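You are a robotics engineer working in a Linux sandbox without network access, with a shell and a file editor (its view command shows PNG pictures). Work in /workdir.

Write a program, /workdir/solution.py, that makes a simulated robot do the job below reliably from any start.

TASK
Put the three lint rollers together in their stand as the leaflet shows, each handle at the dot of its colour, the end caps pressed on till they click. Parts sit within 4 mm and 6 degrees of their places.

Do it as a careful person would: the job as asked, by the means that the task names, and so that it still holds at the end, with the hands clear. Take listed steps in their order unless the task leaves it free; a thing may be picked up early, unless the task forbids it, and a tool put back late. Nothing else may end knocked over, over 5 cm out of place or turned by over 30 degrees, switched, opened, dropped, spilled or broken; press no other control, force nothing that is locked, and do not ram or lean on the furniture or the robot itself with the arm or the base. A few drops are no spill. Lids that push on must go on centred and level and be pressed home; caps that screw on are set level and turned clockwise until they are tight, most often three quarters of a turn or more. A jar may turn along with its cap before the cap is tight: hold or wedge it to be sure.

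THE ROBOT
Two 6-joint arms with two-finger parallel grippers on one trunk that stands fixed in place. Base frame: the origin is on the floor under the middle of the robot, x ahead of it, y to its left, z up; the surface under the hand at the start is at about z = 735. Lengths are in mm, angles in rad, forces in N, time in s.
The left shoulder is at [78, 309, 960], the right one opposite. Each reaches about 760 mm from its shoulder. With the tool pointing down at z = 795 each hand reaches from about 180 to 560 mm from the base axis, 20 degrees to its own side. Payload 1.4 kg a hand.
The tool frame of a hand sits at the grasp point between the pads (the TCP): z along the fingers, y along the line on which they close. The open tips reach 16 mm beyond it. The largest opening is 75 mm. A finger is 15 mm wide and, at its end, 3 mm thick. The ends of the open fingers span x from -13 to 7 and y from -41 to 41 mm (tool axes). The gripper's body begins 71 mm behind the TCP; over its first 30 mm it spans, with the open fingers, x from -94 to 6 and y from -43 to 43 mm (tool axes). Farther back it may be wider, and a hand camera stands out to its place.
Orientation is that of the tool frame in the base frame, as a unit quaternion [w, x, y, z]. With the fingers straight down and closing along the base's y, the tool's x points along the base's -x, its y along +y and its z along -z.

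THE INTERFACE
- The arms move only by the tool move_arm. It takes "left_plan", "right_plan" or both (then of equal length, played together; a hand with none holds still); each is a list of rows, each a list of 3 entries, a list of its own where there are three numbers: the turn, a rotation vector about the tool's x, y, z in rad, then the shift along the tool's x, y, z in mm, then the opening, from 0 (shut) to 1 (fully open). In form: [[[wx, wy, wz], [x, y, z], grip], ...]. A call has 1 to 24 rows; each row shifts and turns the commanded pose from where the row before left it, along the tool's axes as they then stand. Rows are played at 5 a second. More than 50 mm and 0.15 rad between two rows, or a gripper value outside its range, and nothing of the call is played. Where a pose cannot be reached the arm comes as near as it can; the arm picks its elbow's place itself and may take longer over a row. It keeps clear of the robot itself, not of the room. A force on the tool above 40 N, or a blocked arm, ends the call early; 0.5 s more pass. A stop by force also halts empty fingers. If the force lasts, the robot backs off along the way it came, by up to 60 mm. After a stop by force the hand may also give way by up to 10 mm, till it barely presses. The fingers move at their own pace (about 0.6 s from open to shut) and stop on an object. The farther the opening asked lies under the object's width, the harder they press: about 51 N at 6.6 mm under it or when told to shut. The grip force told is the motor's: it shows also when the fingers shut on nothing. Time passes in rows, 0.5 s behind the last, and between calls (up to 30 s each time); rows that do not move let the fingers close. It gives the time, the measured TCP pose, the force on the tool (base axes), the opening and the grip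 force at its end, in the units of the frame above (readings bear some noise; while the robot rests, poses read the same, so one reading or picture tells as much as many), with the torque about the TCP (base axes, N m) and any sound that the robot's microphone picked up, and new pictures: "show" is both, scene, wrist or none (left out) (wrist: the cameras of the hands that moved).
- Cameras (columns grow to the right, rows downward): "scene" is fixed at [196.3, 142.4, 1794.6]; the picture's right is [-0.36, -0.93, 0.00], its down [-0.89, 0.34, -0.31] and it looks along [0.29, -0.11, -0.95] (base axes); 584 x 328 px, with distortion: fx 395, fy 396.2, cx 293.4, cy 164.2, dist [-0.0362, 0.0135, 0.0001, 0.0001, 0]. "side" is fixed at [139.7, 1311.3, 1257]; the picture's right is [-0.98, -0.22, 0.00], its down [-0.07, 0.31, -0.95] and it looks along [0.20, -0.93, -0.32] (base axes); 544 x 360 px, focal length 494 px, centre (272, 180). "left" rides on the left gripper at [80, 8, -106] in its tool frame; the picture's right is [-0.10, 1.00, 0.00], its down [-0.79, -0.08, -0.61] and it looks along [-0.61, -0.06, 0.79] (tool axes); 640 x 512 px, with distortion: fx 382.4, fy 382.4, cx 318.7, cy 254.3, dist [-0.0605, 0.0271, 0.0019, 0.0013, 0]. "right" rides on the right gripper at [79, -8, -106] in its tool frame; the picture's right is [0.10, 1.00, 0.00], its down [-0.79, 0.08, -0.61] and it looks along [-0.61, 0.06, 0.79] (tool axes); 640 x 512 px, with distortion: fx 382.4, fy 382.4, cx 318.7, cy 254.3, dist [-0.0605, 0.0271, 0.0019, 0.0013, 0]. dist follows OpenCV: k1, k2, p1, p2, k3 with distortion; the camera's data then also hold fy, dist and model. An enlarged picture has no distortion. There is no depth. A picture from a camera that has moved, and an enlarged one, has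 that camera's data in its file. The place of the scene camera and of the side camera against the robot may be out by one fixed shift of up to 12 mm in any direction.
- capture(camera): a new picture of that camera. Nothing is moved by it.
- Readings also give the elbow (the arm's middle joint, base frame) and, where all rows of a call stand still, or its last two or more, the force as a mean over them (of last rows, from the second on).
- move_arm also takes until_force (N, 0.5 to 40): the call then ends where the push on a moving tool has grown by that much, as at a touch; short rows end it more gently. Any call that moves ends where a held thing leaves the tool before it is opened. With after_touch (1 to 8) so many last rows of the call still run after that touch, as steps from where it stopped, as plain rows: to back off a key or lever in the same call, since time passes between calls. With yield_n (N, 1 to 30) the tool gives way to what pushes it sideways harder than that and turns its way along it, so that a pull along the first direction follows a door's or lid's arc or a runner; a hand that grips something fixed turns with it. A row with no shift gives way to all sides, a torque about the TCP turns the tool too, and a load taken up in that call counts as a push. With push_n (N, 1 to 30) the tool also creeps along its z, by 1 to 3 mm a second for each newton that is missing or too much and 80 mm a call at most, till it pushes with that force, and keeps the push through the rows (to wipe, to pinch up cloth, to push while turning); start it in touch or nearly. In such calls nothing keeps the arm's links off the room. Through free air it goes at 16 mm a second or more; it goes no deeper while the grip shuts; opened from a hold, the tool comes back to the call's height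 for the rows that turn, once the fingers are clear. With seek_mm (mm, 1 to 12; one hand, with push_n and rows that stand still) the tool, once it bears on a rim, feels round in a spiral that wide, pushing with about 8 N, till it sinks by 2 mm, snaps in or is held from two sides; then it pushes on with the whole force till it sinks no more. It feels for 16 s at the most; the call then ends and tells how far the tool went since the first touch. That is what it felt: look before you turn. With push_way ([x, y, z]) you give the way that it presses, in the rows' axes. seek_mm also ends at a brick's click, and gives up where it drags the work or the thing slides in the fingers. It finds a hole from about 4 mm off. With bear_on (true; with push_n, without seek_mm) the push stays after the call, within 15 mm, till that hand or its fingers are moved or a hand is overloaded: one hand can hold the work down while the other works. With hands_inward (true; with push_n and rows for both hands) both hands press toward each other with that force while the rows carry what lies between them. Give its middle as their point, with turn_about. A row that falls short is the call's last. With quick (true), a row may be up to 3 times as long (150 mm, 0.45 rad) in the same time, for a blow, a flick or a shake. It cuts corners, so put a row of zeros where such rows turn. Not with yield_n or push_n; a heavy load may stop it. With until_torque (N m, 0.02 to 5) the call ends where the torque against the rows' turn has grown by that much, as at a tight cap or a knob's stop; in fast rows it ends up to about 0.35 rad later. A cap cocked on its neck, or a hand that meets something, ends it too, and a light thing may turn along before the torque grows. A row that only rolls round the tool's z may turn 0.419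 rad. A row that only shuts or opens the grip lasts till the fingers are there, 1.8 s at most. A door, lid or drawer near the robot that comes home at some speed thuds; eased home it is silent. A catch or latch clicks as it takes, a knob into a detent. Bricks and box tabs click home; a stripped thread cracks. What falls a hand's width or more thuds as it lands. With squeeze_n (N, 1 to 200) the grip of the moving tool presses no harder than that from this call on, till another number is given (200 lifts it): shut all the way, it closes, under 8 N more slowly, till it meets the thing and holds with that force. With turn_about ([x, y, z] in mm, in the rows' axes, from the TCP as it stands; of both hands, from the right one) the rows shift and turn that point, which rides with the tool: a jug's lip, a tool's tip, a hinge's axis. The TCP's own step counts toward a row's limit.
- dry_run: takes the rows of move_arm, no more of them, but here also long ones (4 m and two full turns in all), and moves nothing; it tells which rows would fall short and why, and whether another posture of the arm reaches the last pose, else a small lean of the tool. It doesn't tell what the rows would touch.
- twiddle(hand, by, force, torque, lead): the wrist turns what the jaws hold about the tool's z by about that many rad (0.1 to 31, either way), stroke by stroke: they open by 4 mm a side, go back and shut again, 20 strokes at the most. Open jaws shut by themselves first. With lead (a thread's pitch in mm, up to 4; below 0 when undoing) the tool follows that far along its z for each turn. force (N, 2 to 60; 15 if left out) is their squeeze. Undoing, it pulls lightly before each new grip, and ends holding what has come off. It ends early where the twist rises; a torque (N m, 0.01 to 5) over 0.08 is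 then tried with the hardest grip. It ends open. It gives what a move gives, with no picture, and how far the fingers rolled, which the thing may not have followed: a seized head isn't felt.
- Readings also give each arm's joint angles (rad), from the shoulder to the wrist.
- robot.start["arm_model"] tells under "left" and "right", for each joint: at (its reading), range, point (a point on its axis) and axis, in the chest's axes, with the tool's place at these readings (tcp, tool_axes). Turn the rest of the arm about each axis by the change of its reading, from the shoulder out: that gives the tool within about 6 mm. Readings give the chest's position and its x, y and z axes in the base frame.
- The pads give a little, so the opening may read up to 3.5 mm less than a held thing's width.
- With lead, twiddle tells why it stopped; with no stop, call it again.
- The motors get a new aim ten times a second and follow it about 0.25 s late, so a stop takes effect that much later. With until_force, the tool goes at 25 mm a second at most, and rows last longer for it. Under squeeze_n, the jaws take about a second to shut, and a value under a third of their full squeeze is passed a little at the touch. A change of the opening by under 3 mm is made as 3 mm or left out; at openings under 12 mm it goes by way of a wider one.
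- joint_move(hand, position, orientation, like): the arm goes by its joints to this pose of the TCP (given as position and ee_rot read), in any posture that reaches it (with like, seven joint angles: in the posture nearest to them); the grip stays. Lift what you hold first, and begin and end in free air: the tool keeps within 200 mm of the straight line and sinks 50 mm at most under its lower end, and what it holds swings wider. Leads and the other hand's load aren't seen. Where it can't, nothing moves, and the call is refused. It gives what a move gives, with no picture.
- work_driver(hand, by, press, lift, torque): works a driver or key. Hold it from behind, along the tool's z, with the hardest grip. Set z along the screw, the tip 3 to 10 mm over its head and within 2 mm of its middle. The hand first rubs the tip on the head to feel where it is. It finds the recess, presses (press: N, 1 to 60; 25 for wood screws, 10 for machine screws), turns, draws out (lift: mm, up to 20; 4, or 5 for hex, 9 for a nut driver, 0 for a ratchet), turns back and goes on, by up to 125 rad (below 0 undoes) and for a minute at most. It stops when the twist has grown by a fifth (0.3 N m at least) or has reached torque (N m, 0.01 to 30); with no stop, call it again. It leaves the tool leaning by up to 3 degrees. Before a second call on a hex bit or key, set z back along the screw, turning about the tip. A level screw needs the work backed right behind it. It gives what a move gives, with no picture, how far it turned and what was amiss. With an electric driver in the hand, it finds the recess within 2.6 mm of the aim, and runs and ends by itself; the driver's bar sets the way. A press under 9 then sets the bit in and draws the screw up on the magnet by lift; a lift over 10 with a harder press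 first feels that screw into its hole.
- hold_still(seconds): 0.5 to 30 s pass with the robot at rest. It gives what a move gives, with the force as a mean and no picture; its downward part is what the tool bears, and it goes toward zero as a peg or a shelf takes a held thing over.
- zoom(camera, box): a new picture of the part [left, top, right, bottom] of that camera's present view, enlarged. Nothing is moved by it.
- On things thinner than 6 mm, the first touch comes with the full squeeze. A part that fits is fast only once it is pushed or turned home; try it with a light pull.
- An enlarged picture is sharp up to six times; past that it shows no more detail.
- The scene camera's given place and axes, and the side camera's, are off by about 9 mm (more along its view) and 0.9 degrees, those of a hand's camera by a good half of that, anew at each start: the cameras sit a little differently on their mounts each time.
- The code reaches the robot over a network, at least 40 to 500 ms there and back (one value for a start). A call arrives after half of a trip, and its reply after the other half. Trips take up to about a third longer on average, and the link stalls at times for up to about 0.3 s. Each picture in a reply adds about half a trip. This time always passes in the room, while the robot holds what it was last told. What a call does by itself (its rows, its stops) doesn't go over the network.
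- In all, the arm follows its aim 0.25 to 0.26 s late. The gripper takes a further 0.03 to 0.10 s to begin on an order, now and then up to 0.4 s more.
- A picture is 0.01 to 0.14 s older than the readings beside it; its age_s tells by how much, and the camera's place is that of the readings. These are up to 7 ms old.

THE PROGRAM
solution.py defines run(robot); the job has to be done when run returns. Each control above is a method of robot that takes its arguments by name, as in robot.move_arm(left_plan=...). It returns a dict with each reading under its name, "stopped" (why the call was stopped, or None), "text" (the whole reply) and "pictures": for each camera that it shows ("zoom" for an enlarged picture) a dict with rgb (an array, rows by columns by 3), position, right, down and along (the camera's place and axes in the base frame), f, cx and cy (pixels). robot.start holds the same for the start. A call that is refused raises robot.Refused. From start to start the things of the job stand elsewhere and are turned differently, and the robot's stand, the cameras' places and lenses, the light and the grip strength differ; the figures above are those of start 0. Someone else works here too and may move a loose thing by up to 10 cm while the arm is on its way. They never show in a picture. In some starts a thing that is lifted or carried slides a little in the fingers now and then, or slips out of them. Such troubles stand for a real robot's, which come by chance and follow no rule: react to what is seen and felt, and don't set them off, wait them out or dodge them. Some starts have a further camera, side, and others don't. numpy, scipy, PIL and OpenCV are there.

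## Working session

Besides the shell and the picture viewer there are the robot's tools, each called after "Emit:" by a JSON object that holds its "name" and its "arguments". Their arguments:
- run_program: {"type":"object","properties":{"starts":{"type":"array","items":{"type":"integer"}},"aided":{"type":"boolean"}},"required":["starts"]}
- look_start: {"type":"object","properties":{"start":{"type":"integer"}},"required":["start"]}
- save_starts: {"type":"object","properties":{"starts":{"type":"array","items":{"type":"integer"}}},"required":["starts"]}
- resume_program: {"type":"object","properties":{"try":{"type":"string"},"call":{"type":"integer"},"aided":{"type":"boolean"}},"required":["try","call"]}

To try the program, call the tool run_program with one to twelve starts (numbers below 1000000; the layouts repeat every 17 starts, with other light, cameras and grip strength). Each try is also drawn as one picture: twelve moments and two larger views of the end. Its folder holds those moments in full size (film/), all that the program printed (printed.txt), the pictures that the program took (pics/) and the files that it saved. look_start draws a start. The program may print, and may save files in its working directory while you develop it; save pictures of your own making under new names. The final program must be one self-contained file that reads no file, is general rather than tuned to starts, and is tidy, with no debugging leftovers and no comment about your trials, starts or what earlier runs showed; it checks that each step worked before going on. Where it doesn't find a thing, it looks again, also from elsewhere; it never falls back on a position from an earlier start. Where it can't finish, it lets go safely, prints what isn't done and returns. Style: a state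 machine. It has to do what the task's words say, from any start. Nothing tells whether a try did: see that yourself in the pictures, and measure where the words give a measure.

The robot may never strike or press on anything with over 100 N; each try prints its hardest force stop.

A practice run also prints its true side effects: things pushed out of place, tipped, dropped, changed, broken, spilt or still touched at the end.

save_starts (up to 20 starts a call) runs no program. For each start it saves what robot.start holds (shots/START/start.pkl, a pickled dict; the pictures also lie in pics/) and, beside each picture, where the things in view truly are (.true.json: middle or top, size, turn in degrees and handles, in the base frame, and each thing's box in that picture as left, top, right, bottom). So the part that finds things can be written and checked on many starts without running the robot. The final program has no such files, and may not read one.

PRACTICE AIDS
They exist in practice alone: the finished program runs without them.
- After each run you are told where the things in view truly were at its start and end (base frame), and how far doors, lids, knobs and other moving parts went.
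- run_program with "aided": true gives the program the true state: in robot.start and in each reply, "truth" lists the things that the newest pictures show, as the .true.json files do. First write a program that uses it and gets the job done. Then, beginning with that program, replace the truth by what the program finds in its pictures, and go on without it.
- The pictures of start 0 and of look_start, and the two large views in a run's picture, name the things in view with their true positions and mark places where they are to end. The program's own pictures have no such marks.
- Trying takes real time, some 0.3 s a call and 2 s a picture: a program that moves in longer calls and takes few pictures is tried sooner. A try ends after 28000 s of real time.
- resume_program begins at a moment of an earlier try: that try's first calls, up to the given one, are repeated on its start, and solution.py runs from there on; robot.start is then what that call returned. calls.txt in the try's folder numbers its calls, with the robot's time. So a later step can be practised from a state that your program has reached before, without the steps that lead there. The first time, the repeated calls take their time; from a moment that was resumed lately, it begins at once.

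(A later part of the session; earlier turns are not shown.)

Emit:
{"name": "run_program", "arguments": {"starts": [1012,1013,1014,1015,1016,1017,1018,1019,1020,1021,1022,1023]}}

```text
start 1012: the program ran to its end; ended at 848 s after 548 calls; force stops 0; side effects: none; picture: runs/056_start1012/film.png
truly, at the start (base frame, mm): roller stand middle [443.0, 200.0, 758.0], turned -114.0 degrees; red roller handle middle [364.0, 452.0, 744.0], turned -92.0 degrees; roller spool middle [276.0, 213.0, 774.0], turned 118.0 degrees; sticky refill middle [479.0, 20.0, 772.0], turned -123.0 degrees; yellow roller handle middle [386.0, 512.0, 744.0], turned -92.0 degrees; roller spool middle [243.0, 12.0, 774.0], turned -140.0 degrees; sticky refill middle [409.0, 13.0, 772.0], turned 55.0 degrees; blue roller handle middle [328.0, 395.0, 744.0], turned -88.0 degrees; roller spool middle [318.0, 104.0, 774.0], turned 79.0 degrees; sticky refill middle [416.0, -137.0, 772.0], turned -139.0 degrees; roller end cap middle [248.0, 91.0, 741.0], turned 21.0 degrees; roller end cap middle [261.0, -56.0, 741.0], turned 144.0 degrees; roller end cap middle [379.0, -68.0, 741.0], turned -9.0 degrees; pot lid middle [325.0, -200.0, 740.0], turned -90.0 degrees; pot lid middle [400.0, -200.0, 740.0], turned -90.0 degrees; conditioner bottle middle [480.0, -190.0, 774.0], turned -96.0 degrees
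truly, at the end (base frame, mm): roller stand middle [443.0, 200.0, 758.0], turned -114.0 degrees; red roller handle middle [479.0, 263.0, 828.0], turned -114.0 degrees; roller spool middle [450.0, 196.0, 864.0], turned 163.0 degrees; sticky refill middle [478.0, 262.0, 865.0], turned -116.0 degrees; yellow roller handle middle [450.0, 196.0, 828.0], turned -114.0 degrees; roller spool middle [422.0, 131.0, 864.0], turned -72.0 degrees; sticky refill middle [449.0, 196.0, 865.0], turned 77.0 degrees; blue roller handle middle [422.0, 131.0, 828.0], turned -114.0 degrees; roller spool middle [478.0, 263.0, 864.0], turned 141.0 degrees; sticky refill middle [423.0, 131.0, 865.0], turned -88.0 degrees; roller end cap middle [479.0, 263.0, 911.0], turned 102.0 degrees; roller end cap middle [422.0, 131.0, 911.0], turned -165.0 degrees; roller end cap middle [450.0, 196.0, 911.0], turned 27.0 degrees; toothbrush handle middle [310.0, -560.0, 770.0], turned -90.0 degrees; lip balm middle [305.0, -630.0, 766.0], turned -90.0 degrees; night cream pot middle [305.0, -413.0, 750.0], turned -90.0 degrees
All three rollers are together in their stand.

start 1013: the program ran to its end; ended at 960 s after 611 calls; force stops 0; side effects: none; picture: runs/056_start1013/film.png
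truly, at the start (base frame, mm): roller stand middle [503.0, 205.0, 758.0], turned -73.0 degrees; red roller handle middle [457.0, 456.0, 744.0], turned -93.0 degrees; roller spool middle [309.0, 345.0, 774.0], turned -5.0 degrees; sticky refill middle [552.0, 36.0, 772.0], turned -154.0 degrees; yellow roller handle middle [482.0, 521.0, 744.0], turned -90.0 degrees; roller spool middle [301.0, 476.0, 774.0], turned 71.0 degrees; sticky refill middle [322.0, -128.0, 772.0], turned -2.0 degrees; blue roller handle middle [480.0, 379.0, 744.0], turned -91.0 degrees; roller spool middle [305.0, 214.0, 774.0], turned -77.0 degrees; sticky refill middle [444.0, -70.0, 772.0], turned -167.0 degrees; roller end cap middle [319.0, 143.0, 741.0], turned 64.0 degrees; roller end cap middle [384.0, 92.0, 741.0], turned -33.0 degrees; roller end cap middle [355.0, -47.0, 741.0], turned -155.0 degrees; pot lid middle [375.0, -200.0, 740.0], turned -90.0 degrees; bottle cap middle [375.0, -270.0, 747.0], turned -90.0 degrees; pot lid middle [450.0, -200.0, 740.0], turned -90.0 degrees
truly, at the end (base frame, mm): roller stand middle [503.0, 205.0, 758.0], turned -73.0 degrees; red roller handle middle [490.0, 276.0, 828.0], turned -73.0 degrees; roller spool middle [511.0, 208.0, 864.0], turned 51.0 degrees; sticky refill middle [491.0, 276.0, 865.0], turned -153.0 degrees; yellow roller handle middle [510.0, 208.0, 828.0], turned -73.0 degrees; roller spool middle [532.0, 138.0, 864.0], turned -37.0 degrees; sticky refill middle [532.0, 137.0, 865.0], turned 11.0 degrees; blue roller handle middle [531.0, 138.0, 828.0], turned -74.0 degrees; roller spool middle [490.0, 276.0, 864.0], turned -8.0 degrees; sticky refill middle [510.0, 208.0, 865.0], turned -166.0 degrees;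 roller end cap middle [510.0, 208.0, 911.0], turned 155.0 degrees; roller end cap middle [490.0, 276.0, 911.0], turned 29.0 degrees; roller end cap middle [531.0, 138.0, 911.0], turned -94.0 degrees; toothbrush handle middle [360.0, -560.0, 770.0], turned -90.0 degrees; lip balm middle [355.0, -630.0, 766.0], turned -90.0 degrees; night cream pot middle [355.0, -413.0, 750.0], turned -90.0 degrees
All three rollers are together in their stand.

start 1014: the program ran to its end; ended at 1030 s after 677 calls; force stops 0; side effects: none; picture: runs/056_start1014/film.png
truly, at the start (base frame, mm): roller stand middle [394.0, 169.0, 758.0], turned -86.0 degrees; red roller handle middle [333.0, 407.0, 744.0], turned -94.0 degrees; roller spool middle [218.0, 223.0, 774.0], turned -178.0 degrees; sticky refill middle [226.0, 146.0, 772.0], turned -144.0 degrees; yellow roller handle middle [360.0, 469.0, 744.0], turned -93.0 degrees; roller spool middle [260.0, -133.0, 774.0], turned 177.0 degrees; sticky refill middle [470.0, -145.0, 772.0], turned 63.0 degrees; blue roller handle middle [360.0, 347.0, 744.0], turned -89.0 degrees; roller spool middle [306.0, 193.0, 774.0], turned 14.0 degrees; sticky refill middle [338.0, -23.0, 772.0], turned 139.0 degrees; roller end cap middle [294.0, 121.0, 741.0], turned 30.0 degrees; roller end cap middle [303.0, 44.0, 741.0], turned -178.0 degrees; roller end cap middle [199.0, -252.0, 741.0], turned -8.0 degrees; conditioner bottle middle [430.0, -240.0, 774.0], turned -96.0 degrees; pot lid middle [350.0, -250.0, 740.0], turned -90.0 degrees; pot lid middle [275.0, -250.0, 740.0], turned -90.0 degrees
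truly, at the end (base frame, mm): roller stand middle [394.0, 169.0, 758.0], turned -86.0 degrees; red roller handle middle [397.0, 242.0, 828.0], turned -87.0 degrees; roller spool middle [401.0, 171.0, 864.0], turned -150.0 degrees; sticky refill middle [406.0, 99.0, 865.0], turned 161.0 degrees; yellow roller handle middle [401.0, 170.0, 828.0], turned -86.0 degrees; roller spool middle [406.0, 99.0, 864.0], turned -99.0 degrees; sticky refill middle [400.0, 171.0, 865.0], turned 53.0 degrees; blue roller handle middle [406.0, 98.0, 828.0], turned -86.0 degrees; roller spool middle [396.0, 242.0, 864.0], turned 71.0 degrees; sticky refill middle [395.0, 242.0, 865.0], turned 179.0 degrees; roller end cap middle [397.0, 242.0, 911.0], turned 94.0 degrees; roller end cap middle [401.0, 170.0, 911.0], turned -129.0 degrees; roller end cap middle [406.0, 98.0, 911.0], turned 26.0 degrees; toothbrush handle middle [260.0, -610.0, 770.0], turned -90.0 degrees; lip balm middle [255.0, -680.0, 766.0], turned -90.0 degrees; night cream pot middle [255.0, -463.0, 750.0], turned -90.0 degrees
Trouble: a refill is not where it was
Trouble: a refill is not where it was
All three rollers are together in their stand.

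start 1015: the program ran to its end; ended at 946 s after 557 calls; force stops 0; side effects: none; picture: runs/056_start1015/film.png
truly, at the start (base frame, mm): roller stand middle [411.0, 230.0, 758.0], turned -101.0 degrees; red roller handle middle [355.0, 457.0, 744.0], turned -87.0 degrees; roller spool middle [220.0, 330.0, 774.0], turned -168.0 degrees; sticky refill middle [452.0, -31.0, 772.0], turned -165.0 degrees; yellow roller handle middle [360.0, 519.0, 744.0], turned -93.0 degrees; roller spool middle [218.0, 487.0, 774.0], turned -178.0 degrees; sticky refill middle [346.0, -94.0, 772.0], turned -21.0 degrees; blue roller handle middle [347.0, 391.0, 744.0], turned -92.0 degrees; roller spool middle [289.0, 278.0, 774.0], turned -43.0 degrees; sticky refill middle [346.0, -8.0, 772.0], turned -180.0 degrees; roller end cap middle [297.0, 78.0, 741.0], turned -154.0 degrees; roller end cap middle [204.0, -103.0, 741.0], turned -101.0 degrees; roller end cap middle [268.0, -36.0, 741.0], turned 170.0 degrees; pot lid middle [275.0, -200.0, 740.0], turned -90.0 degrees; pot lid middle [350.0, -200.0, 740.0], turned -90.0 degrees; conditioner bottle middle [430.0, -190.0, 774.0], turned -96.0 degrees
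truly, at the end (base frame, mm): roller stand middle [411.0, 230.0, 758.0], turned -101.0 degrees; red roller handle middle [433.0, 299.0, 828.0], turned -101.0 degrees; roller spool middle [419.0, 229.0, 864.0], turned 179.0 degrees; sticky refill middle [418.0, 229.0, 865.0], turned -132.0 degrees; yellow roller handle middle [419.0, 229.0, 828.0], turned -101.0 degrees; roller spool middle [405.0, 158.0, 864.0], turned 152.0 degrees; sticky refill middle [404.0, 159.0, 865.0], turned -2.0 degrees; blue roller handle middle [405.0, 158.0, 828.0], turned -101.0 degrees; roller spool middle [434.0, 299.0, 864.0], turned 33.0 degrees; sticky refill middle [434.0, 300.0, 865.0], turned -142.0 degrees; roller end cap middle [433.0, 299.0, 911.0], turned -61.0 degrees; roller end cap middle [405.0, 158.0, 911.0], turned -81.0 degrees; roller end cap middle [419.0, 229.0, 911.0], turned -112.0 degrees; toothbrush handle middle [260.0, -560.0, 770.0], turned -90.0 degrees; lip balm middle [255.0, -630.0, 766.0], turned -90.0 degrees; night cream pot middle [255.0, -413.0, 750.0], turned -90.0 degrees
All three rollers are together in their stand.

start 1016: the program ran to its end; ended at 859 s after 604 calls; force stops 0; side effects: none; picture: runs/056_start1016/film.png
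truly, at the start (base frame, mm): roller stand middle [393.0, 241.0, 758.0], turned -81.0 degrees; red roller handle middle [325.0, 461.0, 744.0], turned -92.0 degrees; roller spool middle [261.0, 282.0, 774.0], turned 26.0 degrees; sticky refill middle [563.0, -72.0, 772.0], turned -113.0 degrees; yellow roller handle middle [360.0, 519.0, 744.0], turned -93.0 degrees; roller spool middle [388.0, 70.0, 774.0], turned -107.0 degrees; sticky refill middle [314.0, 81.0, 772.0], turned 92.0 degrees; blue roller handle middle [347.0, 393.0, 744.0], turned -88.0 degrees; roller spool middle [242.0, 158.0, 774.0], turned -157.0 degrees; sticky refill middle [439.0, -75.0, 772.0], turned -20.0 degrees; roller end cap middle [232.0, 51.0, 741.0], turned 84.0 degrees; roller end cap middle [197.0, -13.0, 741.0], turned -20.0 degrees; roller end cap middle [327.0, -2.0, 741.0], turned -174.0 degrees; conditioner bottle middle [430.0, -190.0, 774.0], turned -96.0 degrees; pot lid middle [350.0, -200.0, 740.0], turned -90.0 degrees; pot lid middle [275.0, -200.0, 740.0], turned -90.0 degrees
truly, at the end (base frame, mm): roller stand middle [393.0, 241.0, 758.0], turned -81.0 degrees; red roller handle middle [390.0, 313.0, 828.0], turned -81.0 degrees; roller spool middle [391.0, 313.0, 864.0], turned 107.0 degrees; sticky refill middle [413.0, 172.0, 865.0], turned -149.0 degrees; yellow roller handle middle [401.0, 243.0, 828.0], turned -81.0 degrees; roller spool middle [401.0, 243.0, 864.0], turned -84.0 degrees; sticky refill middle [390.0, 313.0, 865.0], turned 146.0 degrees; blue roller handle middle [412.0, 171.0, 828.0], turned -82.0 degrees; roller spool middle [412.0, 172.0, 864.0], turned -77.0 degrees; sticky refill middle [400.0, 243.0, 865.0], turned 6.0 degrees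; roller end cap middle [390.0, 313.0, 911.0], turned 168.0 degrees; roller end cap middle [412.0, 171.0, 911.0], turned 62.0 degrees; roller end cap middle [401.0, 243.0, 911.0], turned -120.0 degrees; toothbrush handle middle [260.0, -560.0, 770.0], turned -90.0 degrees; lip balm middle [255.0, -630.0, 766.0], turned -90.0 degrees; night cream pot middle [255.0, -413.0, 750.0], turned -90.0 degrees
truly, parts that move: light switch rocker turns from -7 (shut) to 7 (open) degrees: 7 at the start, 7 to 7 on the way, 7 at the end
All three rollers are together in their stand.

start 1017: the program ran to its end; ended at 1044 s after 721 calls; force stops 0; side effects: none; picture: runs/056_start1017/film.png
truly, at the start (base frame, mm): roller stand middle [393.0, 132.0, 758.0], turned -91.0 degrees; red roller handle middle [372.0, 357.0, 744.0], turned -95.0 degrees; roller spool middle [290.0, 194.0, 774.0], turned 3.0 degrees; sticky refill middle [393.0, -123.0, 772.0], turned 51.0 degrees; yellow roller handle middle [334.0, 421.0, 744.0], turned -89.0 degrees; roller spool middle [207.0, 309.0, 774.0], turned -8.0 degrees; sticky refill middle [288.0, 111.0, 772.0], turned 99.0 degrees; blue roller handle middle [373.0, 283.0, 744.0], turned -90.0 degrees; roller spool middle [227.0, 118.0, 774.0], turned 8.0 degrees; sticky refill middle [522.0, -160.0, 772.0], turned 142.0 degrees; roller end cap middle [329.0, -49.0, 741.0], turned 74.0 degrees; roller end cap middle [186.0, -10.0, 741.0], turned 91.0 degrees; roller end cap middle [318.0, -228.0, 741.0], turned 154.0 degrees; pot lid middle [275.0, -300.0, 740.0], turned -90.0 degrees; conditioner bottle middle [430.0, -290.0, 774.0], turned -96.0 degrees; pot lid middle [350.0, -300.0, 740.0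], turned -90.0 degrees
truly, at the end (base frame, mm): roller stand middle [393.0, 132.0, 758.0], turned -91.0 degrees; red roller handle middle [402.0, 204.0, 828.0], turned -91.0 degrees; roller spool middle [402.0, 203.0, 864.0], turned 68.0 degrees; sticky refill middle [400.0, 133.0, 865.0], turned 51.0 degrees; yellow roller handle middle [401.0, 132.0, 828.0], turned -91.0 degrees; roller spool middle [400.0, 60.0, 864.0], turned 111.0 degrees; sticky refill middle [401.0, 204.0, 865.0], turned 175.0 degrees; blue roller handle middle [400.0, 60.0, 828.0], turned -91.0 degrees; roller spool middle [400.0, 132.0, 864.0], turned 8.0 degrees; sticky refill middle [400.0, 61.0, 865.0], turned 174.0 degrees; roller end cap middle [402.0, 204.0, 911.0], turned 133.0 degrees; roller end cap middle [401.0, 132.0, 911.0], turned 92.0 degrees; roller end cap middle [400.0, 60.0, 911.0], turned -162.0 degrees; toothbrush handle middle [260.0, -660.0, 770.0], turned -90.0 degrees; night cream pot middle [255.0, -513.0, 750.0], turned -90.0 degrees; lip balm middle [255.0, -730.0, 766.0], turned -90.0 degrees
truly, parts that move: light switch rocker turns from -7 (shut) to 7 (open) degrees: 7 at the start, 7 to 7 on the way, 7 at the end
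All three rollers are together in their stand.

start 1018: the program ran to its end; ended at 1268 s after 705 calls; force stops 0; side effects: none; picture: runs/056_start1018/film.png
truly, at the start (base frame, mm): roller stand middle [479.0, 189.0, 758.0], turned -127.0 degrees; red roller handle middle [460.0, 412.0, 744.0], turned -88.0 degrees; roller spool middle [342.0, 289.0, 774.0], turned -4.0 degrees; sticky refill middle [540.0, -95.0, 772.0], turned 49.0 degrees; yellow roller handle middle [428.0, 474.0, 744.0], turned -95.0 degrees; roller spool middle [330.0, 122.0, 774.0], turned 59.0 degrees; sticky refill middle [293.0, -76.0, 772.0], turned 88.0 degrees; blue roller handle middle [491.0, 348.0, 744.0], turned -89.0 degrees; roller spool middle [452.0, -72.0, 774.0], turned 136.0 degrees; sticky refill middle [439.0, -158.0, 772.0], turned -107.0 degrees; roller end cap middle [516.0, 3.0, 741.0], turned 12.0 degrees; roller end cap middle [327.0, 29.0, 741.0], turned -117.0 degrees; roller end cap middle [326.0, -168.0, 741.0], turned -144.0 degrees; pot lid middle [375.0, -250.0, 740.0], turned -90.0 degrees; pot lid middle [450.0, -250.0, 740.0], turned -90.0 degrees; bottle cap middle [375.0, -320.0, 747.0], turned -90.0 degrees
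truly, at the end (base frame, mm): roller stand middle [479.0, 189.0, 758.0], turned -127.0 degrees; red roller handle middle [528.0, 242.0, 828.0], turned -127.0 degrees; roller spool middle [485.0, 184.0, 864.0], turned 31.0 degrees; sticky refill middle [529.0, 242.0, 865.0], turned 57.0 degrees; yellow roller handle middle [485.0, 183.0, 828.0], turned -127.0 degrees; roller spool middle [528.0, 242.0, 864.0], turned 108.0 degrees; sticky refill middle [485.0, 184.0, 865.0], turned -172.0 degrees; blue roller handle middle [442.0, 126.0, 828.0], turned -127.0 degrees; roller spool middle [442.0, 126.0, 864.0], turned 162.0 degrees; sticky refill middle [442.0, 126.0, 865.0], turned -71.0 degrees; roller end cap middle [528.0, 242.0, 911.0], turned 19.0 degrees; roller end cap middle [485.0, 183.0, 911.0], turned -79.0 degrees; roller end cap middle [442.0, 126.0, 911.0], turned -121.0 degrees; toothbrush handle middle [360.0, -610.0, 770.0], turned -90.0 degrees; lip balm middle [355.0, -680.0, 766.0], turned -90.0 degrees; night cream pot middle [355.0, -463.0, 750.0], turned -90.0 degrees
Trouble: no light hold on the rod
All three rollers are together in their stand.

start 1019: the program ran to its end; ended at 943 s after 625 calls; force stops 0; side effects: none; picture: runs/056_start1019/film.png
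truly, at the start (base frame, mm): roller stand middle [351.0, 170.0, 758.0], turned 85.0 degrees; red roller handle middle [370.0, 405.0, 744.0], turned -86.0 degrees; roller spool middle [201.0, 351.0, 774.0], turned 69.0 degrees; sticky refill middle [259.0, 272.0, 772.0], turned 11.0 degrees; yellow roller handle middle [360.0, 469.0, 744.0], turned -93.0 degrees; roller spool middle [448.0, 83.0, 774.0], turned -94.0 degrees; sticky refill middle [404.0, -138.0, 772.0], turned 16.0 degrees; blue roller handle middle [349.0, 341.0, 744.0], turned -95.0 degrees; roller spool middle [401.0, -5.0, 774.0], turned 180.0 degrees; sticky refill middle [230.0, 152.0, 772.0], turned 84.0 degrees; roller end cap middle [293.0, -5.0, 741.0], turned 157.0 degrees; roller end cap middle [212.0, 41.0, 741.0], turned -164.0 degrees; roller end cap middle [286.0, -144.0, 741.0], turned -161.0 degrees; lint roller leaflet middle [591.0, 160.0, 868.0], turned -90.0 degrees; pot lid middle [275.0, -250.0, 740.0], turned -90.0 degrees; pot lid middle [350.0, -250.0, 740.0], turned -90.0 degrees
truly, at the end (base frame, mm): roller stand middle [351.0, 170.0, 758.0], turned 85.0 degrees; red roller handle middle [336.0, 99.0, 828.0], turned -95.0 degrees; roller spool middle [350.0, 242.0, 864.0], turned 140.0 degrees; sticky refill middle [343.0, 171.0, 865.0], turned 5.0 degrees; yellow roller handle middle [342.0, 170.0, 828.0], turned -95.0 degrees; roller spool middle [336.0, 100.0, 864.0], turned -90.0 degrees; sticky refill middle [350.0, 242.0, 865.0], turned 58.0 degrees; blue roller handle middle [349.0, 242.0, 828.0], turned -95.0 degrees; roller spool middle [343.0, 170.0, 864.0], turned -168.0 degrees; sticky refill middle [337.0, 100.0, 865.0], turned 49.0 degrees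; roller end cap middle [336.0, 99.0, 911.0], turned 137.0 degrees; roller end cap middle [342.0, 170.0, 911.0], turned -80.0 degrees; roller end cap middle [349.0, 242.0, 911.0], turned -91.0 degrees; toothbrush handle middle [260.0, -610.0, 770.0], turned -90.0 degrees; lip balm middle [255.0, -680.0, 766.0], turned -90.0 degrees; wash kit caddy middle [395.0, -555.0, 751.0], turned -90.0 degrees
Trouble: a handle is not where it was
Trouble: a handle is not where it was
All three rollers are together in their stand.

start 1020: the program ran to its end; ended at 1154 s after 764 calls; force stops 0; side effects: none; picture: runs/056_start1020/film.png
truly, at the start (base frame, mm): roller stand middle [540.0, 132.0, 758.0], turned 100.0 degrees; red roller handle middle [515.0, 408.0, 744.0], turned -90.0 degrees; roller spool middle [437.0, 156.0, 774.0], turned 160.0 degrees; sticky refill middle [397.0, -48.0, 772.0], turned -113.0 degrees; yellow roller handle middle [511.0, 469.0, 744.0], turned -86.0 degrees; roller spool middle [402.0, 247.0, 774.0], turned 26.0 degrees; sticky refill middle [356.0, -174.0, 772.0], turned -139.0 degrees; blue roller handle middle [489.0, 330.0, 744.0], turned -80.0 degrees; roller spool middle [485.0, -71.0, 774.0], turned 125.0 degrees; sticky refill middle [651.0, -180.0, 772.0], turned 52.0 degrees; roller end cap middle [428.0, 74.0, 741.0], turned -88.0 degrees; roller end cap middle [356.0, 47.0, 741.0], turned 1.0 degrees; roller end cap middle [563.0, -147.0, 741.0], turned 170.0 degrees; pot lid middle [425.0, -250.0, 740.0], turned -90.0 degrees; bottle cap middle [425.0, -320.0, 747.0], turned -90.0 degrees; pot lid middle [500.0, -250.0, 740.0], turned -90.0 degrees
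truly, at the end (base frame, mm): roller stand middle [540.0, 132.0, 758.0], turned 100.0 degrees; red roller handle middle [545.0, 60.0, 828.0], turned -80.0 degrees; roller spool middle [545.0, 60.0, 864.0], turned -178.0 degrees; sticky refill middle [544.0, 60.0, 865.0], turned -60.0 degrees; yellow roller handle middle [533.0, 131.0, 828.0], turned -81.0 degrees; roller spool middle [533.0, 131.0, 864.0], turned 26.0 degrees; sticky refill middle [521.0, 202.0, 865.0], turned -110.0 degrees; blue roller handle middle [520.0, 202.0, 828.0], turned -80.0 degrees; roller spool middle [521.0, 202.0, 864.0], turned 156.0 degrees; sticky refill middle [534.0, 131.0, 865.0], turned 107.0 degrees; roller end cap middle [545.0, 60.0, 911.0], turned -78.0 degrees; roller end cap middle [520.0, 202.0, 911.0], turned 80.0 degrees; roller end cap middle [533.0, 131.0, 911.0], turned -136.0 degrees; toothbrush handle middle [410.0, -610.0, 770.0], turned -90.0 degrees; lip balm middle [405.0, -680.0, 766.0], turned -90.0 degrees; night cream pot middle [405.0, -463.0, 750.0], turned -90.0 degrees
Trouble: the handle has slipped out of the fingers
Trouble: the cap has slipped out of the fingers
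All three rollers are together in their stand.

start 1021: the program ran to its end; ended at 1099 s after 625 calls; force stops 0; side effects: none; picture: runs/056_start1021/film.png
truly, at the start (base frame, mm): roller stand middle [373.0, 239.0, 758.0], turned 107.0 degrees; red roller handle middle [489.0, 460.0, 744.0], turned -90.0 degrees; roller spool middle [265.0, 407.0, 774.0], turned -128.0 degrees; sticky refill middle [519.0, -129.0, 772.0], turned 146.0 degrees; yellow roller handle middle [374.0, 517.0, 744.0], turned -94.0 degrees; roller spool middle [483.0, 261.0, 774.0], turned 14.0 degrees; sticky refill middle [241.0, -60.0, 772.0], turned -10.0 degrees; blue roller handle middle [401.0, 398.0, 744.0], turned -92.0 degrees; roller spool middle [426.0, 74.0, 774.0], turned -22.0 degrees; sticky refill middle [482.0, -4.0, 772.0], turned 2.0 degrees; roller end cap middle [260.0, 11.0, 741.0], turned 116.0 degrees; roller end cap middle [380.0, 3.0, 741.0], turned -63.0 degrees; roller end cap middle [398.0, -104.0, 741.0], turned -89.0 degrees; pot lid middle [325.0, -200.0, 740.0], turned -90.0 degrees; bottle cap middle [325.0, -270.0, 747.0], turned -90.0 degrees; pot lid middle [400.0, -200.0, 740.0], turned -90.0 degrees
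truly, at the end (base frame, mm): roller stand middle [373.0, 239.0, 758.0], turned 107.0 degrees; red roller handle middle [386.0, 168.0, 828.0], turned -73.0 degrees; roller spool middle [345.0, 306.0, 864.0], turned 154.0 degrees; sticky refill middle [346.0, 306.0, 865.0], turned 178.0 degrees; yellow roller handle middle [365.0, 237.0, 828.0], turned -73.0 degrees; roller spool middle [386.0, 168.0, 864.0], turned 47.0 degrees; sticky refill middle [367.0, 237.0, 865.0], turned 113.0 degrees; blue roller handle middle [345.0, 306.0, 828.0], turned -74.0 degrees; roller spool middle [366.0, 237.0, 864.0], turned -1.0 degrees; sticky refill middle [385.0, 169.0, 865.0], turned 5.0 degrees; roller end cap middle [365.0, 237.0, 911.0], turned -168.0 degrees; roller end cap middle [386.0, 168.0, 911.0], turned -47.0 degrees; roller end cap middle [345.0, 306.0, 911.0], turned -73.0 degrees; toothbrush handle middle [310.0, -560.0, 770.0], turned -90.0 degrees; lip balm middle [305.0, -630.0, 766.0], turned -90.0 degrees; night cream pot middle [305.0, -413.0, 750.0], turned -90.0 degrees
All three rollers are together in their stand.

start 1022: the program ran to its end; ended at 1025 s after 697 calls; force stops 0; side effects: none; picture: runs/056_start1022/film.png
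truly, at the start (base frame, mm): roller stand middle [557.0, 119.0, 758.0], turned -89.0 degrees; red roller handle middle [497.0, 352.0, 744.0], turned -92.0 degrees; roller spool middle [595.0, -44.0, 774.0], turned 9.0 degrees; sticky refill middle [537.0, -119.0, 772.0], turned 90.0 degrees; yellow roller handle middle [507.0, 416.0, 744.0], turned -95.0 degrees; roller spool middle [427.0, 141.0, 774.0], turned 32.0 degrees; sticky refill middle [368.0, -54.0, 772.0], turned -88.0 degrees; blue roller handle middle [528.0, 278.0, 744.0], turned -94.0 degrees; roller spool middle [387.0, 59.0, 774.0], turned -170.0 degrees; sticky refill middle [479.0, -183.0, 772.0], turned -22.0 degrees; roller end cap middle [477.0, -17.0, 741.0], turned -172.0 degrees; roller end cap middle [456.0, -93.0, 741.0], turned -105.0 degrees; roller end cap middle [379.0, -228.0, 741.0], turned -66.0 degrees; pot lid middle [425.0, -300.0, 740.0], turned -90.0 degrees; bottle cap middle [425.0, -370.0, 747.0], turned -90.0 degrees; pot lid middle [500.0, -300.0, 740.0], turned -90.0 degrees
truly, at the end (base frame, mm): roller stand middle [557.0, 119.0, 758.0], turned -89.0 degrees; red roller handle middle [563.0, 191.0, 828.0], turned -90.0 degrees; roller spool middle [565.0, 119.0, 864.0], turned 9.0 degrees; sticky refill middle [564.0, 190.0, 865.0], turned 136.0 degrees; yellow roller handle middle [565.0, 119.0, 828.0], turned -89.0 degrees; roller spool middle [564.0, 191.0, 864.0], turned 70.0 degrees; sticky refill middle [565.0, 119.0, 865.0], turned -2.0 degrees; blue roller handle middle [566.0, 48.0, 828.0], turned -89.0 degrees; roller spool middle [566.0, 48.0, 864.0], turned -138.0 degrees; sticky refill middle [567.0, 48.0, 865.0], turned 38.0 degrees; roller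 end cap middle [563.0, 191.0, 911.0], turned 145.0 degrees; roller end cap middle [565.0, 119.0, 911.0], turned -74.0 degrees; roller end cap middle [566.0, 48.0, 911.0], turned -35.0 degrees; night cream pot middle [405.0, -513.0, 750.0], turned -90.0 degrees; toothbrush handle middle [410.0, -660.0, 770.0], turned -90.0 degrees; lip balm middle [405.0, -730.0, 766.0], turned -90.0 degrees
All three rollers are together in their stand.

start 1023: the program ran to its end; ended at 888 s after 615 calls; force stops 0; side effects: none; picture: runs/056_start1023/film.png
truly, at the start (base frame, mm): roller stand middle [485.0, 210.0, 758.0], turned -90.0 degrees; red roller handle middle [477.0, 458.0, 744.0], turned -91.0 degrees; roller spool middle [399.0, 320.0, 774.0], turned 65.0 degrees; sticky refill middle [395.0, 225.0, 772.0], turned 161.0 degrees; yellow roller handle middle [477.0, 524.0, 744.0], turned -91.0 degrees; roller spool middle [559.0, 260.0, 774.0], turned -91.0 degrees; sticky refill middle [438.0, -97.0, 772.0], turned 146.0 degrees; blue roller handle middle [477.0, 387.0, 744.0], turned -87.0 degrees; roller spool middle [311.0, 189.0, 774.0], turned 163.0 degrees; sticky refill middle [611.0, -146.0, 772.0], turned -160.0 degrees; roller end cap middle [399.0, 143.0, 741.0], turned 32.0 degrees; roller end cap middle [312.0, 72.0, 741.0], turned 119.0 degrees; roller end cap middle [359.0, -53.0, 741.0], turned -33.0 degrees; pot lid middle [375.0, -200.0, 740.0], turned -90.0 degrees; pot lid middle [450.0, -200.0, 740.0], turned -90.0 degrees; bottle cap middle [375.0, -270.0, 747.0], turned -90.0 degrees
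truly, at the end (base frame, mm): roller stand middle [485.0, 210.0, 758.0], turned -90.0 degrees; red roller handle middle [493.0, 282.0, 828.0], turned -90.0 degrees; roller spool middle [493.0, 209.0, 864.0], turned 53.0 degrees; sticky refill middle [492.0, 282.0, 865.0], turned 162.0 degrees; yellow roller handle middle [493.0, 209.0, 828.0], turned -90.0 degrees; roller spool middle [493.0, 282.0, 864.0], turned -107.0 degrees; sticky refill middle [493.0, 209.0, 865.0], turned 133.0 degrees; blue roller handle middle [493.0, 138.0, 828.0], turned -90.0 degrees; roller spool middle [493.0, 139.0, 864.0], turned -136.0 degrees; sticky refill middle [493.0, 140.0, 865.0], turned -100.0 degrees; roller end cap middle [493.0, 282.0, 911.0], turned 31.0 degrees; roller end cap middle [493.0, 209.0, 911.0], turned 179.0 degrees; roller end cap middle [493.0, 138.0, 911.0], turned -4.0 degrees; toothbrush handle middle [360.0, -560.0, 770.0], turned -90.0 degrees; lip balm middle [355.0, -630.0, 766.0], turned -90.0 degrees; night cream pot middle [355.0, -413.0, 750.0], turned -90.0 degrees
All three rollers are together in their stand.
```

```bash
cd /workdir && cp tmp/solution_056.py solution.py; grep -B34 "TROUBLE no light" runs/056_start1018/dev.txt | grep pinch | awk '{printf "%s/%s/%s ",$2,$3,$4}'; echo; echo ---1020; grep -B14 -A10 "TROUBLE" runs/056_start1020/dev.txt | cut -c1-160
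```

```text
7.60/8.00/0.20 7.60/8.00/0.40 7.60/8.00/0.60 7.60/8.00/0.62 7.60/8.00/0.62 7.54/8.00/0.48 7.54/8.00/0.40 7.54/8.00/0.33 7.54/8.00/0.48 7.54/8.00/0.45 7.48/8.00/0.25 7.48/8.00/0.15 7.48/8.00/0.23 7.48/8.00/0.18 7.48/8.00/0.20 7.42/8.00/1.05 7.42/8.00/0.72 7.42/8.00/1.38 7.42/8.00/1.35 7.42/8.00/1.03 7.36/8.00/1.58 7.36/8.00/11.83 7.36/8.00/1.18 7.36/8.00/1.85 7.36/8.00/1.97 7.42/8.00/1.18 7.42/8.00/1.18 7.42/8.00/1.60 7.42/8.00/1.60 7.42/8.00/0.88 
---1020
   pinch 7.60 8.30 1.32
   pinch 7.60 8.30 0.05
   pinch 7.60 8.60 1.23
   pinch 7.60 7.50 2.68
   pinch 7.60 7.50 2.50
   pinch 7.66 7.50 2.45
   pinch 7.66 7.50 2.65
   pinch 7.66 7.50 2.60
   pinch 7.66 7.80 2.70
   pinch 7.66 7.80 1.57
#185 t258.2 RAISE_HANDLE handle2 l [595. 417. 753.] p22 o 7.80 g 1.50 F [-0.1  0.1  2.4] | in hand [22.7  0.1  1.2] a112 tilt 90.2
     v188 handle2 True [104 0.99 u0.96 s2] [ 0.1  6.1  1.2  2.5 -0.1  5.8]
   #190 move_arm stopped in row 7 (left hand): the held thing left the tool; the commanded pose is now the measured one | stopped in row 7 (left hand): the held
#190 t269.7 STAND_HANDLE handle2 l [468. 416. 889.] p5 o 0.00 g 39.40 F [0.2 0.3 0.4] | in hand [19.8  0.2 23. ] a43 tilt 37.5
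!!!! TROUBLE the handle has slipped out of the fingers
#190 t269.7 RECOVER handle2 l [468. 416. 889.] p5 o 0.00 g 39.40 F [0.2 0.3 0.4] | in hand [19.8  0.2 23. ] a43 tilt 37.5
#191 t271.4 SURVEY handle2 l [464. 416. 937.] p5 o 0.00 g 39.00 F [-1.8  0.4 -2. ] 
     v0 stand0 True [221 0.99 u0.96 s0] [ 0.1  0.1  0.3  0.   0.  -0. ]
     v0 handle1 True [191 0.95 u0.85 s0] [ 0.  -0.   0.   0.1 -0.1 -0. ]
     v0 spool0 True [128 0.99 u0.98 s1] [ 0.1  0.  -0.1  0.1  0.   3.3]
     v0 spool1 True [129 0.99 u0.98 s0] [ 0.  -0.  -0.   0.  -0.1 -0.2]
     v0 spool2 True [125 0.97 u0.95 s1] [ 0.   0.  -0.1  0.  -0.1  2.7]
     v0 refill0 True [142 0.87 u0.75 s0] [-0.1  0.   0.1  0.   0.   1.3]
     v0 refill1 True [126 0.77 u0.41 s1] [129 0.79 u0.31 s1] [-0.5  0.5  0.1  0.1  0.2 -1.9]
     v0 refill2 True [133 0.82 u0.54 s0] [ 0.1 -0.1  0.1 -0.  -0.1 -2.4]
--
     v623 handle0 True [51 0.88 u0.64 s0] [-0.  -0.1 -0.  -0.1 -0.   0.2]
     v623 refill1 True [107 0.93 u0.72 s1] [ 0.  -0.3  0.1  0.2 -0.  -0.5]
     v623 cap1 True [40 0.83 u0.50 s1] [ 0.2 -0.  -0.8 -0.3 -0.7 -0.8]
   sits -0.85
#623 t936.3 CHOOSE cap1 l [472. 148. 989.] p20 o 52.00 g 0.00 F [ 1.3 -0.3  1.1] 
   plan cap2 [357.  53. 741.] 37.54 left pitch 30 yaw -90  cpu 1.89
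#623 t936.3 FETCH cap2 l [472. 148. 989.] p20 o 52.00 g 0.00 F [ 1.3 -0.3  1.1] 
     v626 fingers True [73 0.99 u0.94 s0] [-0.  -0.   0.   0.   0.1 -0. ]
     v626 cap2 True [85 0.98 u0.91 s2] [ 0.8  0.1 -0.3  0.  -0.   6.6]
     v628 cap2 True [83 0.97 u0.86 s6] [-0.5 -0.8  0.5 -0.  -0.   3.8]
   settle True 3 [-3.   1.9  0.2] -> [-0.3  0.5  0.2]
      cap moved [-0.79 -0.22 -0.63  0.14 -0.09 -0.21]
     v635 cap2 True [81 0.94 u0.86 s3] [-0.9 -0.  -0.6  0.1  0.1  1.7]
#636 t957.4 LIFT cap2 l [357.  59. 754.] p30 o 35.10 g 38.20 F [ 0.3 -0.8 -0.8] | in hand [-0.2 -0.  12. ] a30 tilt 0.2
!!!! TROUBLE the cap has slipped out of the fingers
#637 t959.1 RECOVER cap2 l [356.  59. 787.] p30 o 27.60 g 0.00 F [-1.1  1.6 -1.4] | in hand [-0.2 -0.  12. ] a30 tilt 0.1
   #638 move_arm stopped in row 1 (left hand): the held thing left the tool; the commanded pose is now the measured one | stopped in row 1 (left hand): the held
#638 t960.0 SURVEY cap2 l [357.  59. 789.] p30 o 0.00 g 22.50 F [ 1.6 -0.6 -2.1] 
     v0 stand0 True [110 0.98 u0.95 s0] [ 0.1  0.1  0.1  0.   0.  -0. ]
     v0 cap0 True [81 0.94 u0.83 s1] [-0.1 -0.  -0.   0.  -0.  -3.5]
   find cap2 True [357.  53. 741.] [0.93 0.87 0.87 0.6  0.42]
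#658 t969.4 CHOOSE cap2 l [-240.  606.  998.] p17 o 0.00 g 22.40 F [ 2.  -1.9 -1.2] 
   plan cap0 [ 562. -142.  741.] 44.11 right pitch 15 yaw 17 [398. -43. 735.] cpu 3.27
#658 t969.4 FETCH cap0 r [ 180. -550. 1008.] p14 o 54.60 g 0.10 F [ 0.8  0.7 -0.3] 
     v662 fingers True [73 0.99 u0.95 s3] [-0.2  0.   0.2 -0.   0.1  0. ]
```

```bash
cd /workdir && echo ---1014; grep -B9 -A6 "TROUBLE" runs/056_start1014/dev.txt | cut -c1-160; echo ---1019;  grep -B9 -A6 "TROUBLE" runs/056_start1019/dev.txt | cut -c1-160
```

```text
---1014
   sits -0.31
#385 t585.2 CHOOSE spool0 l [321. 192. 987.] p20 o 39.00 g 0.10 F [ 1.8 -1.4  0.7] 
   plan refill2 [226. 146. 773.] 35.42 left pitch 0 yaw -28  cpu 1.30
#385 t585.2 FETCH refill2 l [321. 192. 987.] p20 o 39.00 g 0.10 F [ 1.8 -1.4  0.7] 
     v388 fingers True [73 0.99 u0.95 s2] [ 0.1 -0.   0.   0.   0.  -0. ]
     v388 refill2 True [134 0.82 u0.60 s1] [ 0.4 -0.  -0.  -0.  -0.2 -1.3]
     v390 refill2 True [95 0.75 u0.48 s1] [91 0.78 u0.50 s1] [ 0.1 -0.3 -0.5 -0.  -0.1 -0.2]
   settle True 1 [-2.8  0.6 -0.7] -> [-2.  -0.2 -0.8]
     v393 refill2 False [0 0.00 u0.00 s0] [0 0.00 u0.00 s0] [ 0.4 -0.2  0.3 -0.1 -0.  -8.1]
!!!! TROUBLE a refill is not where it was
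#393 t595.4 RECOVER refill2 l [222. 147. 784.] p1 o 61.80 g 0.10 F [-0.8  0.5  0.2] 
#394 t597.3 SURVEY refill2 l [223. 145. 834.] p0 o 61.80 g 0.00 F [ 1.2 -0.4 -0.5] 
     v0 stand0 True [182 0.97 u0.90 s1] [-0.   0.   0.1  0.1  0.1  0. ]
     v0 refill0 True [141 0.87 u0.76 s0] [-0.1  0.   0.1  0.   0.   0.7]
     v0 refill1 True [130 0.80 u0.48 s2] [131 0.80 u0.36 s0] [-0.2  0.3  0.1 -0.   0.1  1.5]
     v0 cap0 True [83 0.97 u0.93 s0] [ 0.   0.  -0.   0.1  0.   3.2]
--
   sits -0.60
#468 t709.9 CHOOSE refill1 l [319. 193. 988.] p20 o 54.10 g 0.20 F [1.7 0.5 0.1] 
   plan refill2 [226. 146. 773.] 26.26 left pitch 0 yaw -28  cpu 1.30
#468 t709.9 FETCH refill2 l [319. 193. 988.] p20 o 54.10 g 0.20 F [1.7 0.5 0.1] 
     v471 fingers True [71 0.99 u0.95 s2] [ 0.1 -0.  -0.   0.  -0.  -0. ]
     v471 refill2 True [142 0.87 u0.65 s1] [ 0.5 -0.6  0.3 -0.1  0.   0.1]
     v473 refill2 True [91 0.76 u0.40 s4] [96 0.79 u0.38 s0] [ 0.9  0.2 -0.2  0.  -0.   1.1]
   settle True 1 [-2.6  1.3 -0.4] -> [-1.8  1.2 -0.2]
     v476 refill2 False [0 0.00 u0.00 s0] [0 0.00 u0.00 s0] [ 0.3  0.2  0.3 -0.1  0.1 -3.8]
!!!! TROUBLE a refill is not where it was
#476 t720.1 RECOVER refill2 l [222. 149. 785.] p1 o 62.10 g 0.00 F [-1.5  0.6 -0.5] 
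#477 t722.1 SURVEY refill2 l [223. 149. 834.] p0 o 62.10 g 0.00 F [ 0.1 -0.4 -2.1] 
     v0 stand0 True [172 0.96 u0.89 s1] [-0.   0.   0.1  0.1  0.1  0. ]
     v0 cap0 True [82 0.95 u0.88 s0] [-0.   0.1  0.   0.1  0.   0.9]
     v0 cap1 True [79 0.92 u0.81 s0] [-0.   0.   0.   0.1  0.  -1.7]
     v0 cap2 True [77 0.90 u0.79 s0] [ 0.  -0.  -0.   0.   0.   2.1]
---1019
#32 t45.6 FETCH handle0 l [281. 173. 965.] p9 o 74.90 g 0.00 F [ 0.6 -0.3  0. ] 
     v35 handle0 True [176 0.98 u0.93 s5] [-0.8 -0.9 -4.1  0.3  0.2 -0.1]
     v35 handle1 True [179 0.89 u0.74 s2] [ 0.   0.4 -0.5 -0.   0.1  0. ]
     v35 handle2 True [179 0.93 u0.83 s10] [-0.2 -1.  -0.2  0.2  0.2 -0.3]
     v38 fingers True [71 0.99 u0.95 s4] [-0.2 -0.   0.1  0.1 -0.   0. ]
     v38 handle0 None [32 0.24 u0.01 s4] [86 0.83 u0.01 s10] [  7.7  -1.  -13.6   0.5  -0.1  -0.1]
     v40 handle0 None [70 0.66 u0.01 s75] [33 0.27 u0.01 s10] [ 6.7 -4.9 -8.9  1.4  0.7 -0.3]
   settle True 3 [-2.3 -0.6  2.9] -> [ 0.4 -0.3 -0.3]
     v45 handle0 False [36 0.31 u0.03 s18] [33 0.26 u0.02 s6] [ 0.5 -4.4 -7.7  1.6  0.4 -0.3]
!!!! TROUBLE a handle is not where it was
#45 t63.9 RECOVER handle0 l [403. 340. 754.] p15 o 28.40 g 0.10 F [ 0.3 -0.2 -0.6] 
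#46 t66.0 SURVEY handle0 l [389. 341. 802.] p15 o 28.40 g 0.00 F [ 2.9 -0.1 -1.3] 
     v0 stand0 True [257 1.00 u0.98 s0] [-0.1 -0.   0.2  0.  -0.  -0. ]
     v0 handle1 True [187 0.96 u0.89 s0] [ 0.  -0.1  0.   0.   0.  -0. ]
     v0 handle2 True [183 0.95 u0.89 s0] [ 0.   0.1  0.1  0.  -0.  -0. ]
     v0 spool0 True [127 0.98 u0.96 s1] [-0.   0.1  0.   0.   0.  -3.7]
--
   sits -1.44
#119 t162.2 CHOOSE handle0 l [277. 198. 994.] p21 o 23.80 g 0.10 F [1.  0.1 0.7] 
   plan handle1 [370. 408. 744.] 48.49 left pitch 22 yaw 4  cpu 0.17
#119 t162.2 FETCH handle1 l [277. 198. 994.] p21 o 23.80 g 0.10 F [1.  0.1 0.7] 
     v122 handle1 True [173 0.95 u0.74 s0] [-0.2 -0.2 -0.3  0.1 -0.1 -0. ]
     v122 handle2 True [166 0.86 u0.66 s3] [-0.1 -0.1 -0.4 -0.1  0.1 -0.1]
     v125 fingers True [71 0.99 u0.96 s1] [-0.1 -0.   0.1  0.  -0.1 -0. ]
     v125 handle1 True [85 0.86 u0.61 s1] [ 0.5  0.   0.  -0.1 -0.2  0. ]
     v127 handle1 False [58 0.59 u0.34 s2] [57 0.58 u0.31 s2] [ 0.6 -0.1 -0.3 -0.  -0.1 -0. ]
!!!! TROUBLE a handle is not where it was
#127 t170.3 RECOVER handle1 l [433. 414. 775.] p22 o 27.70 g 0.00 F [-2.  -0.9  0.4] 
#128 t172.3 SURVEY handle1 l [416. 412. 820.] p22 o 27.70 g 0.00 F [ 0.9  0.3 -0.6] 
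     v0 stand0 True [233 1.00 u1.00 s0] [-0.  -0.   0.1  0.  -0.  -0. ]
     v0 handle2 True [182 0.95 u0.90 s0] [ 0.   0.1  0.   0.  -0.  -0. ]
     v0 spool0 True [127 0.98 u0.93 s0] [-0.   0.1 -0.   0.  -0.  -0.9]
     v0 spool1 True [122 0.95 u0.88 s1] [-0.   0.1 -0.   0.1  0.   1.7]
```

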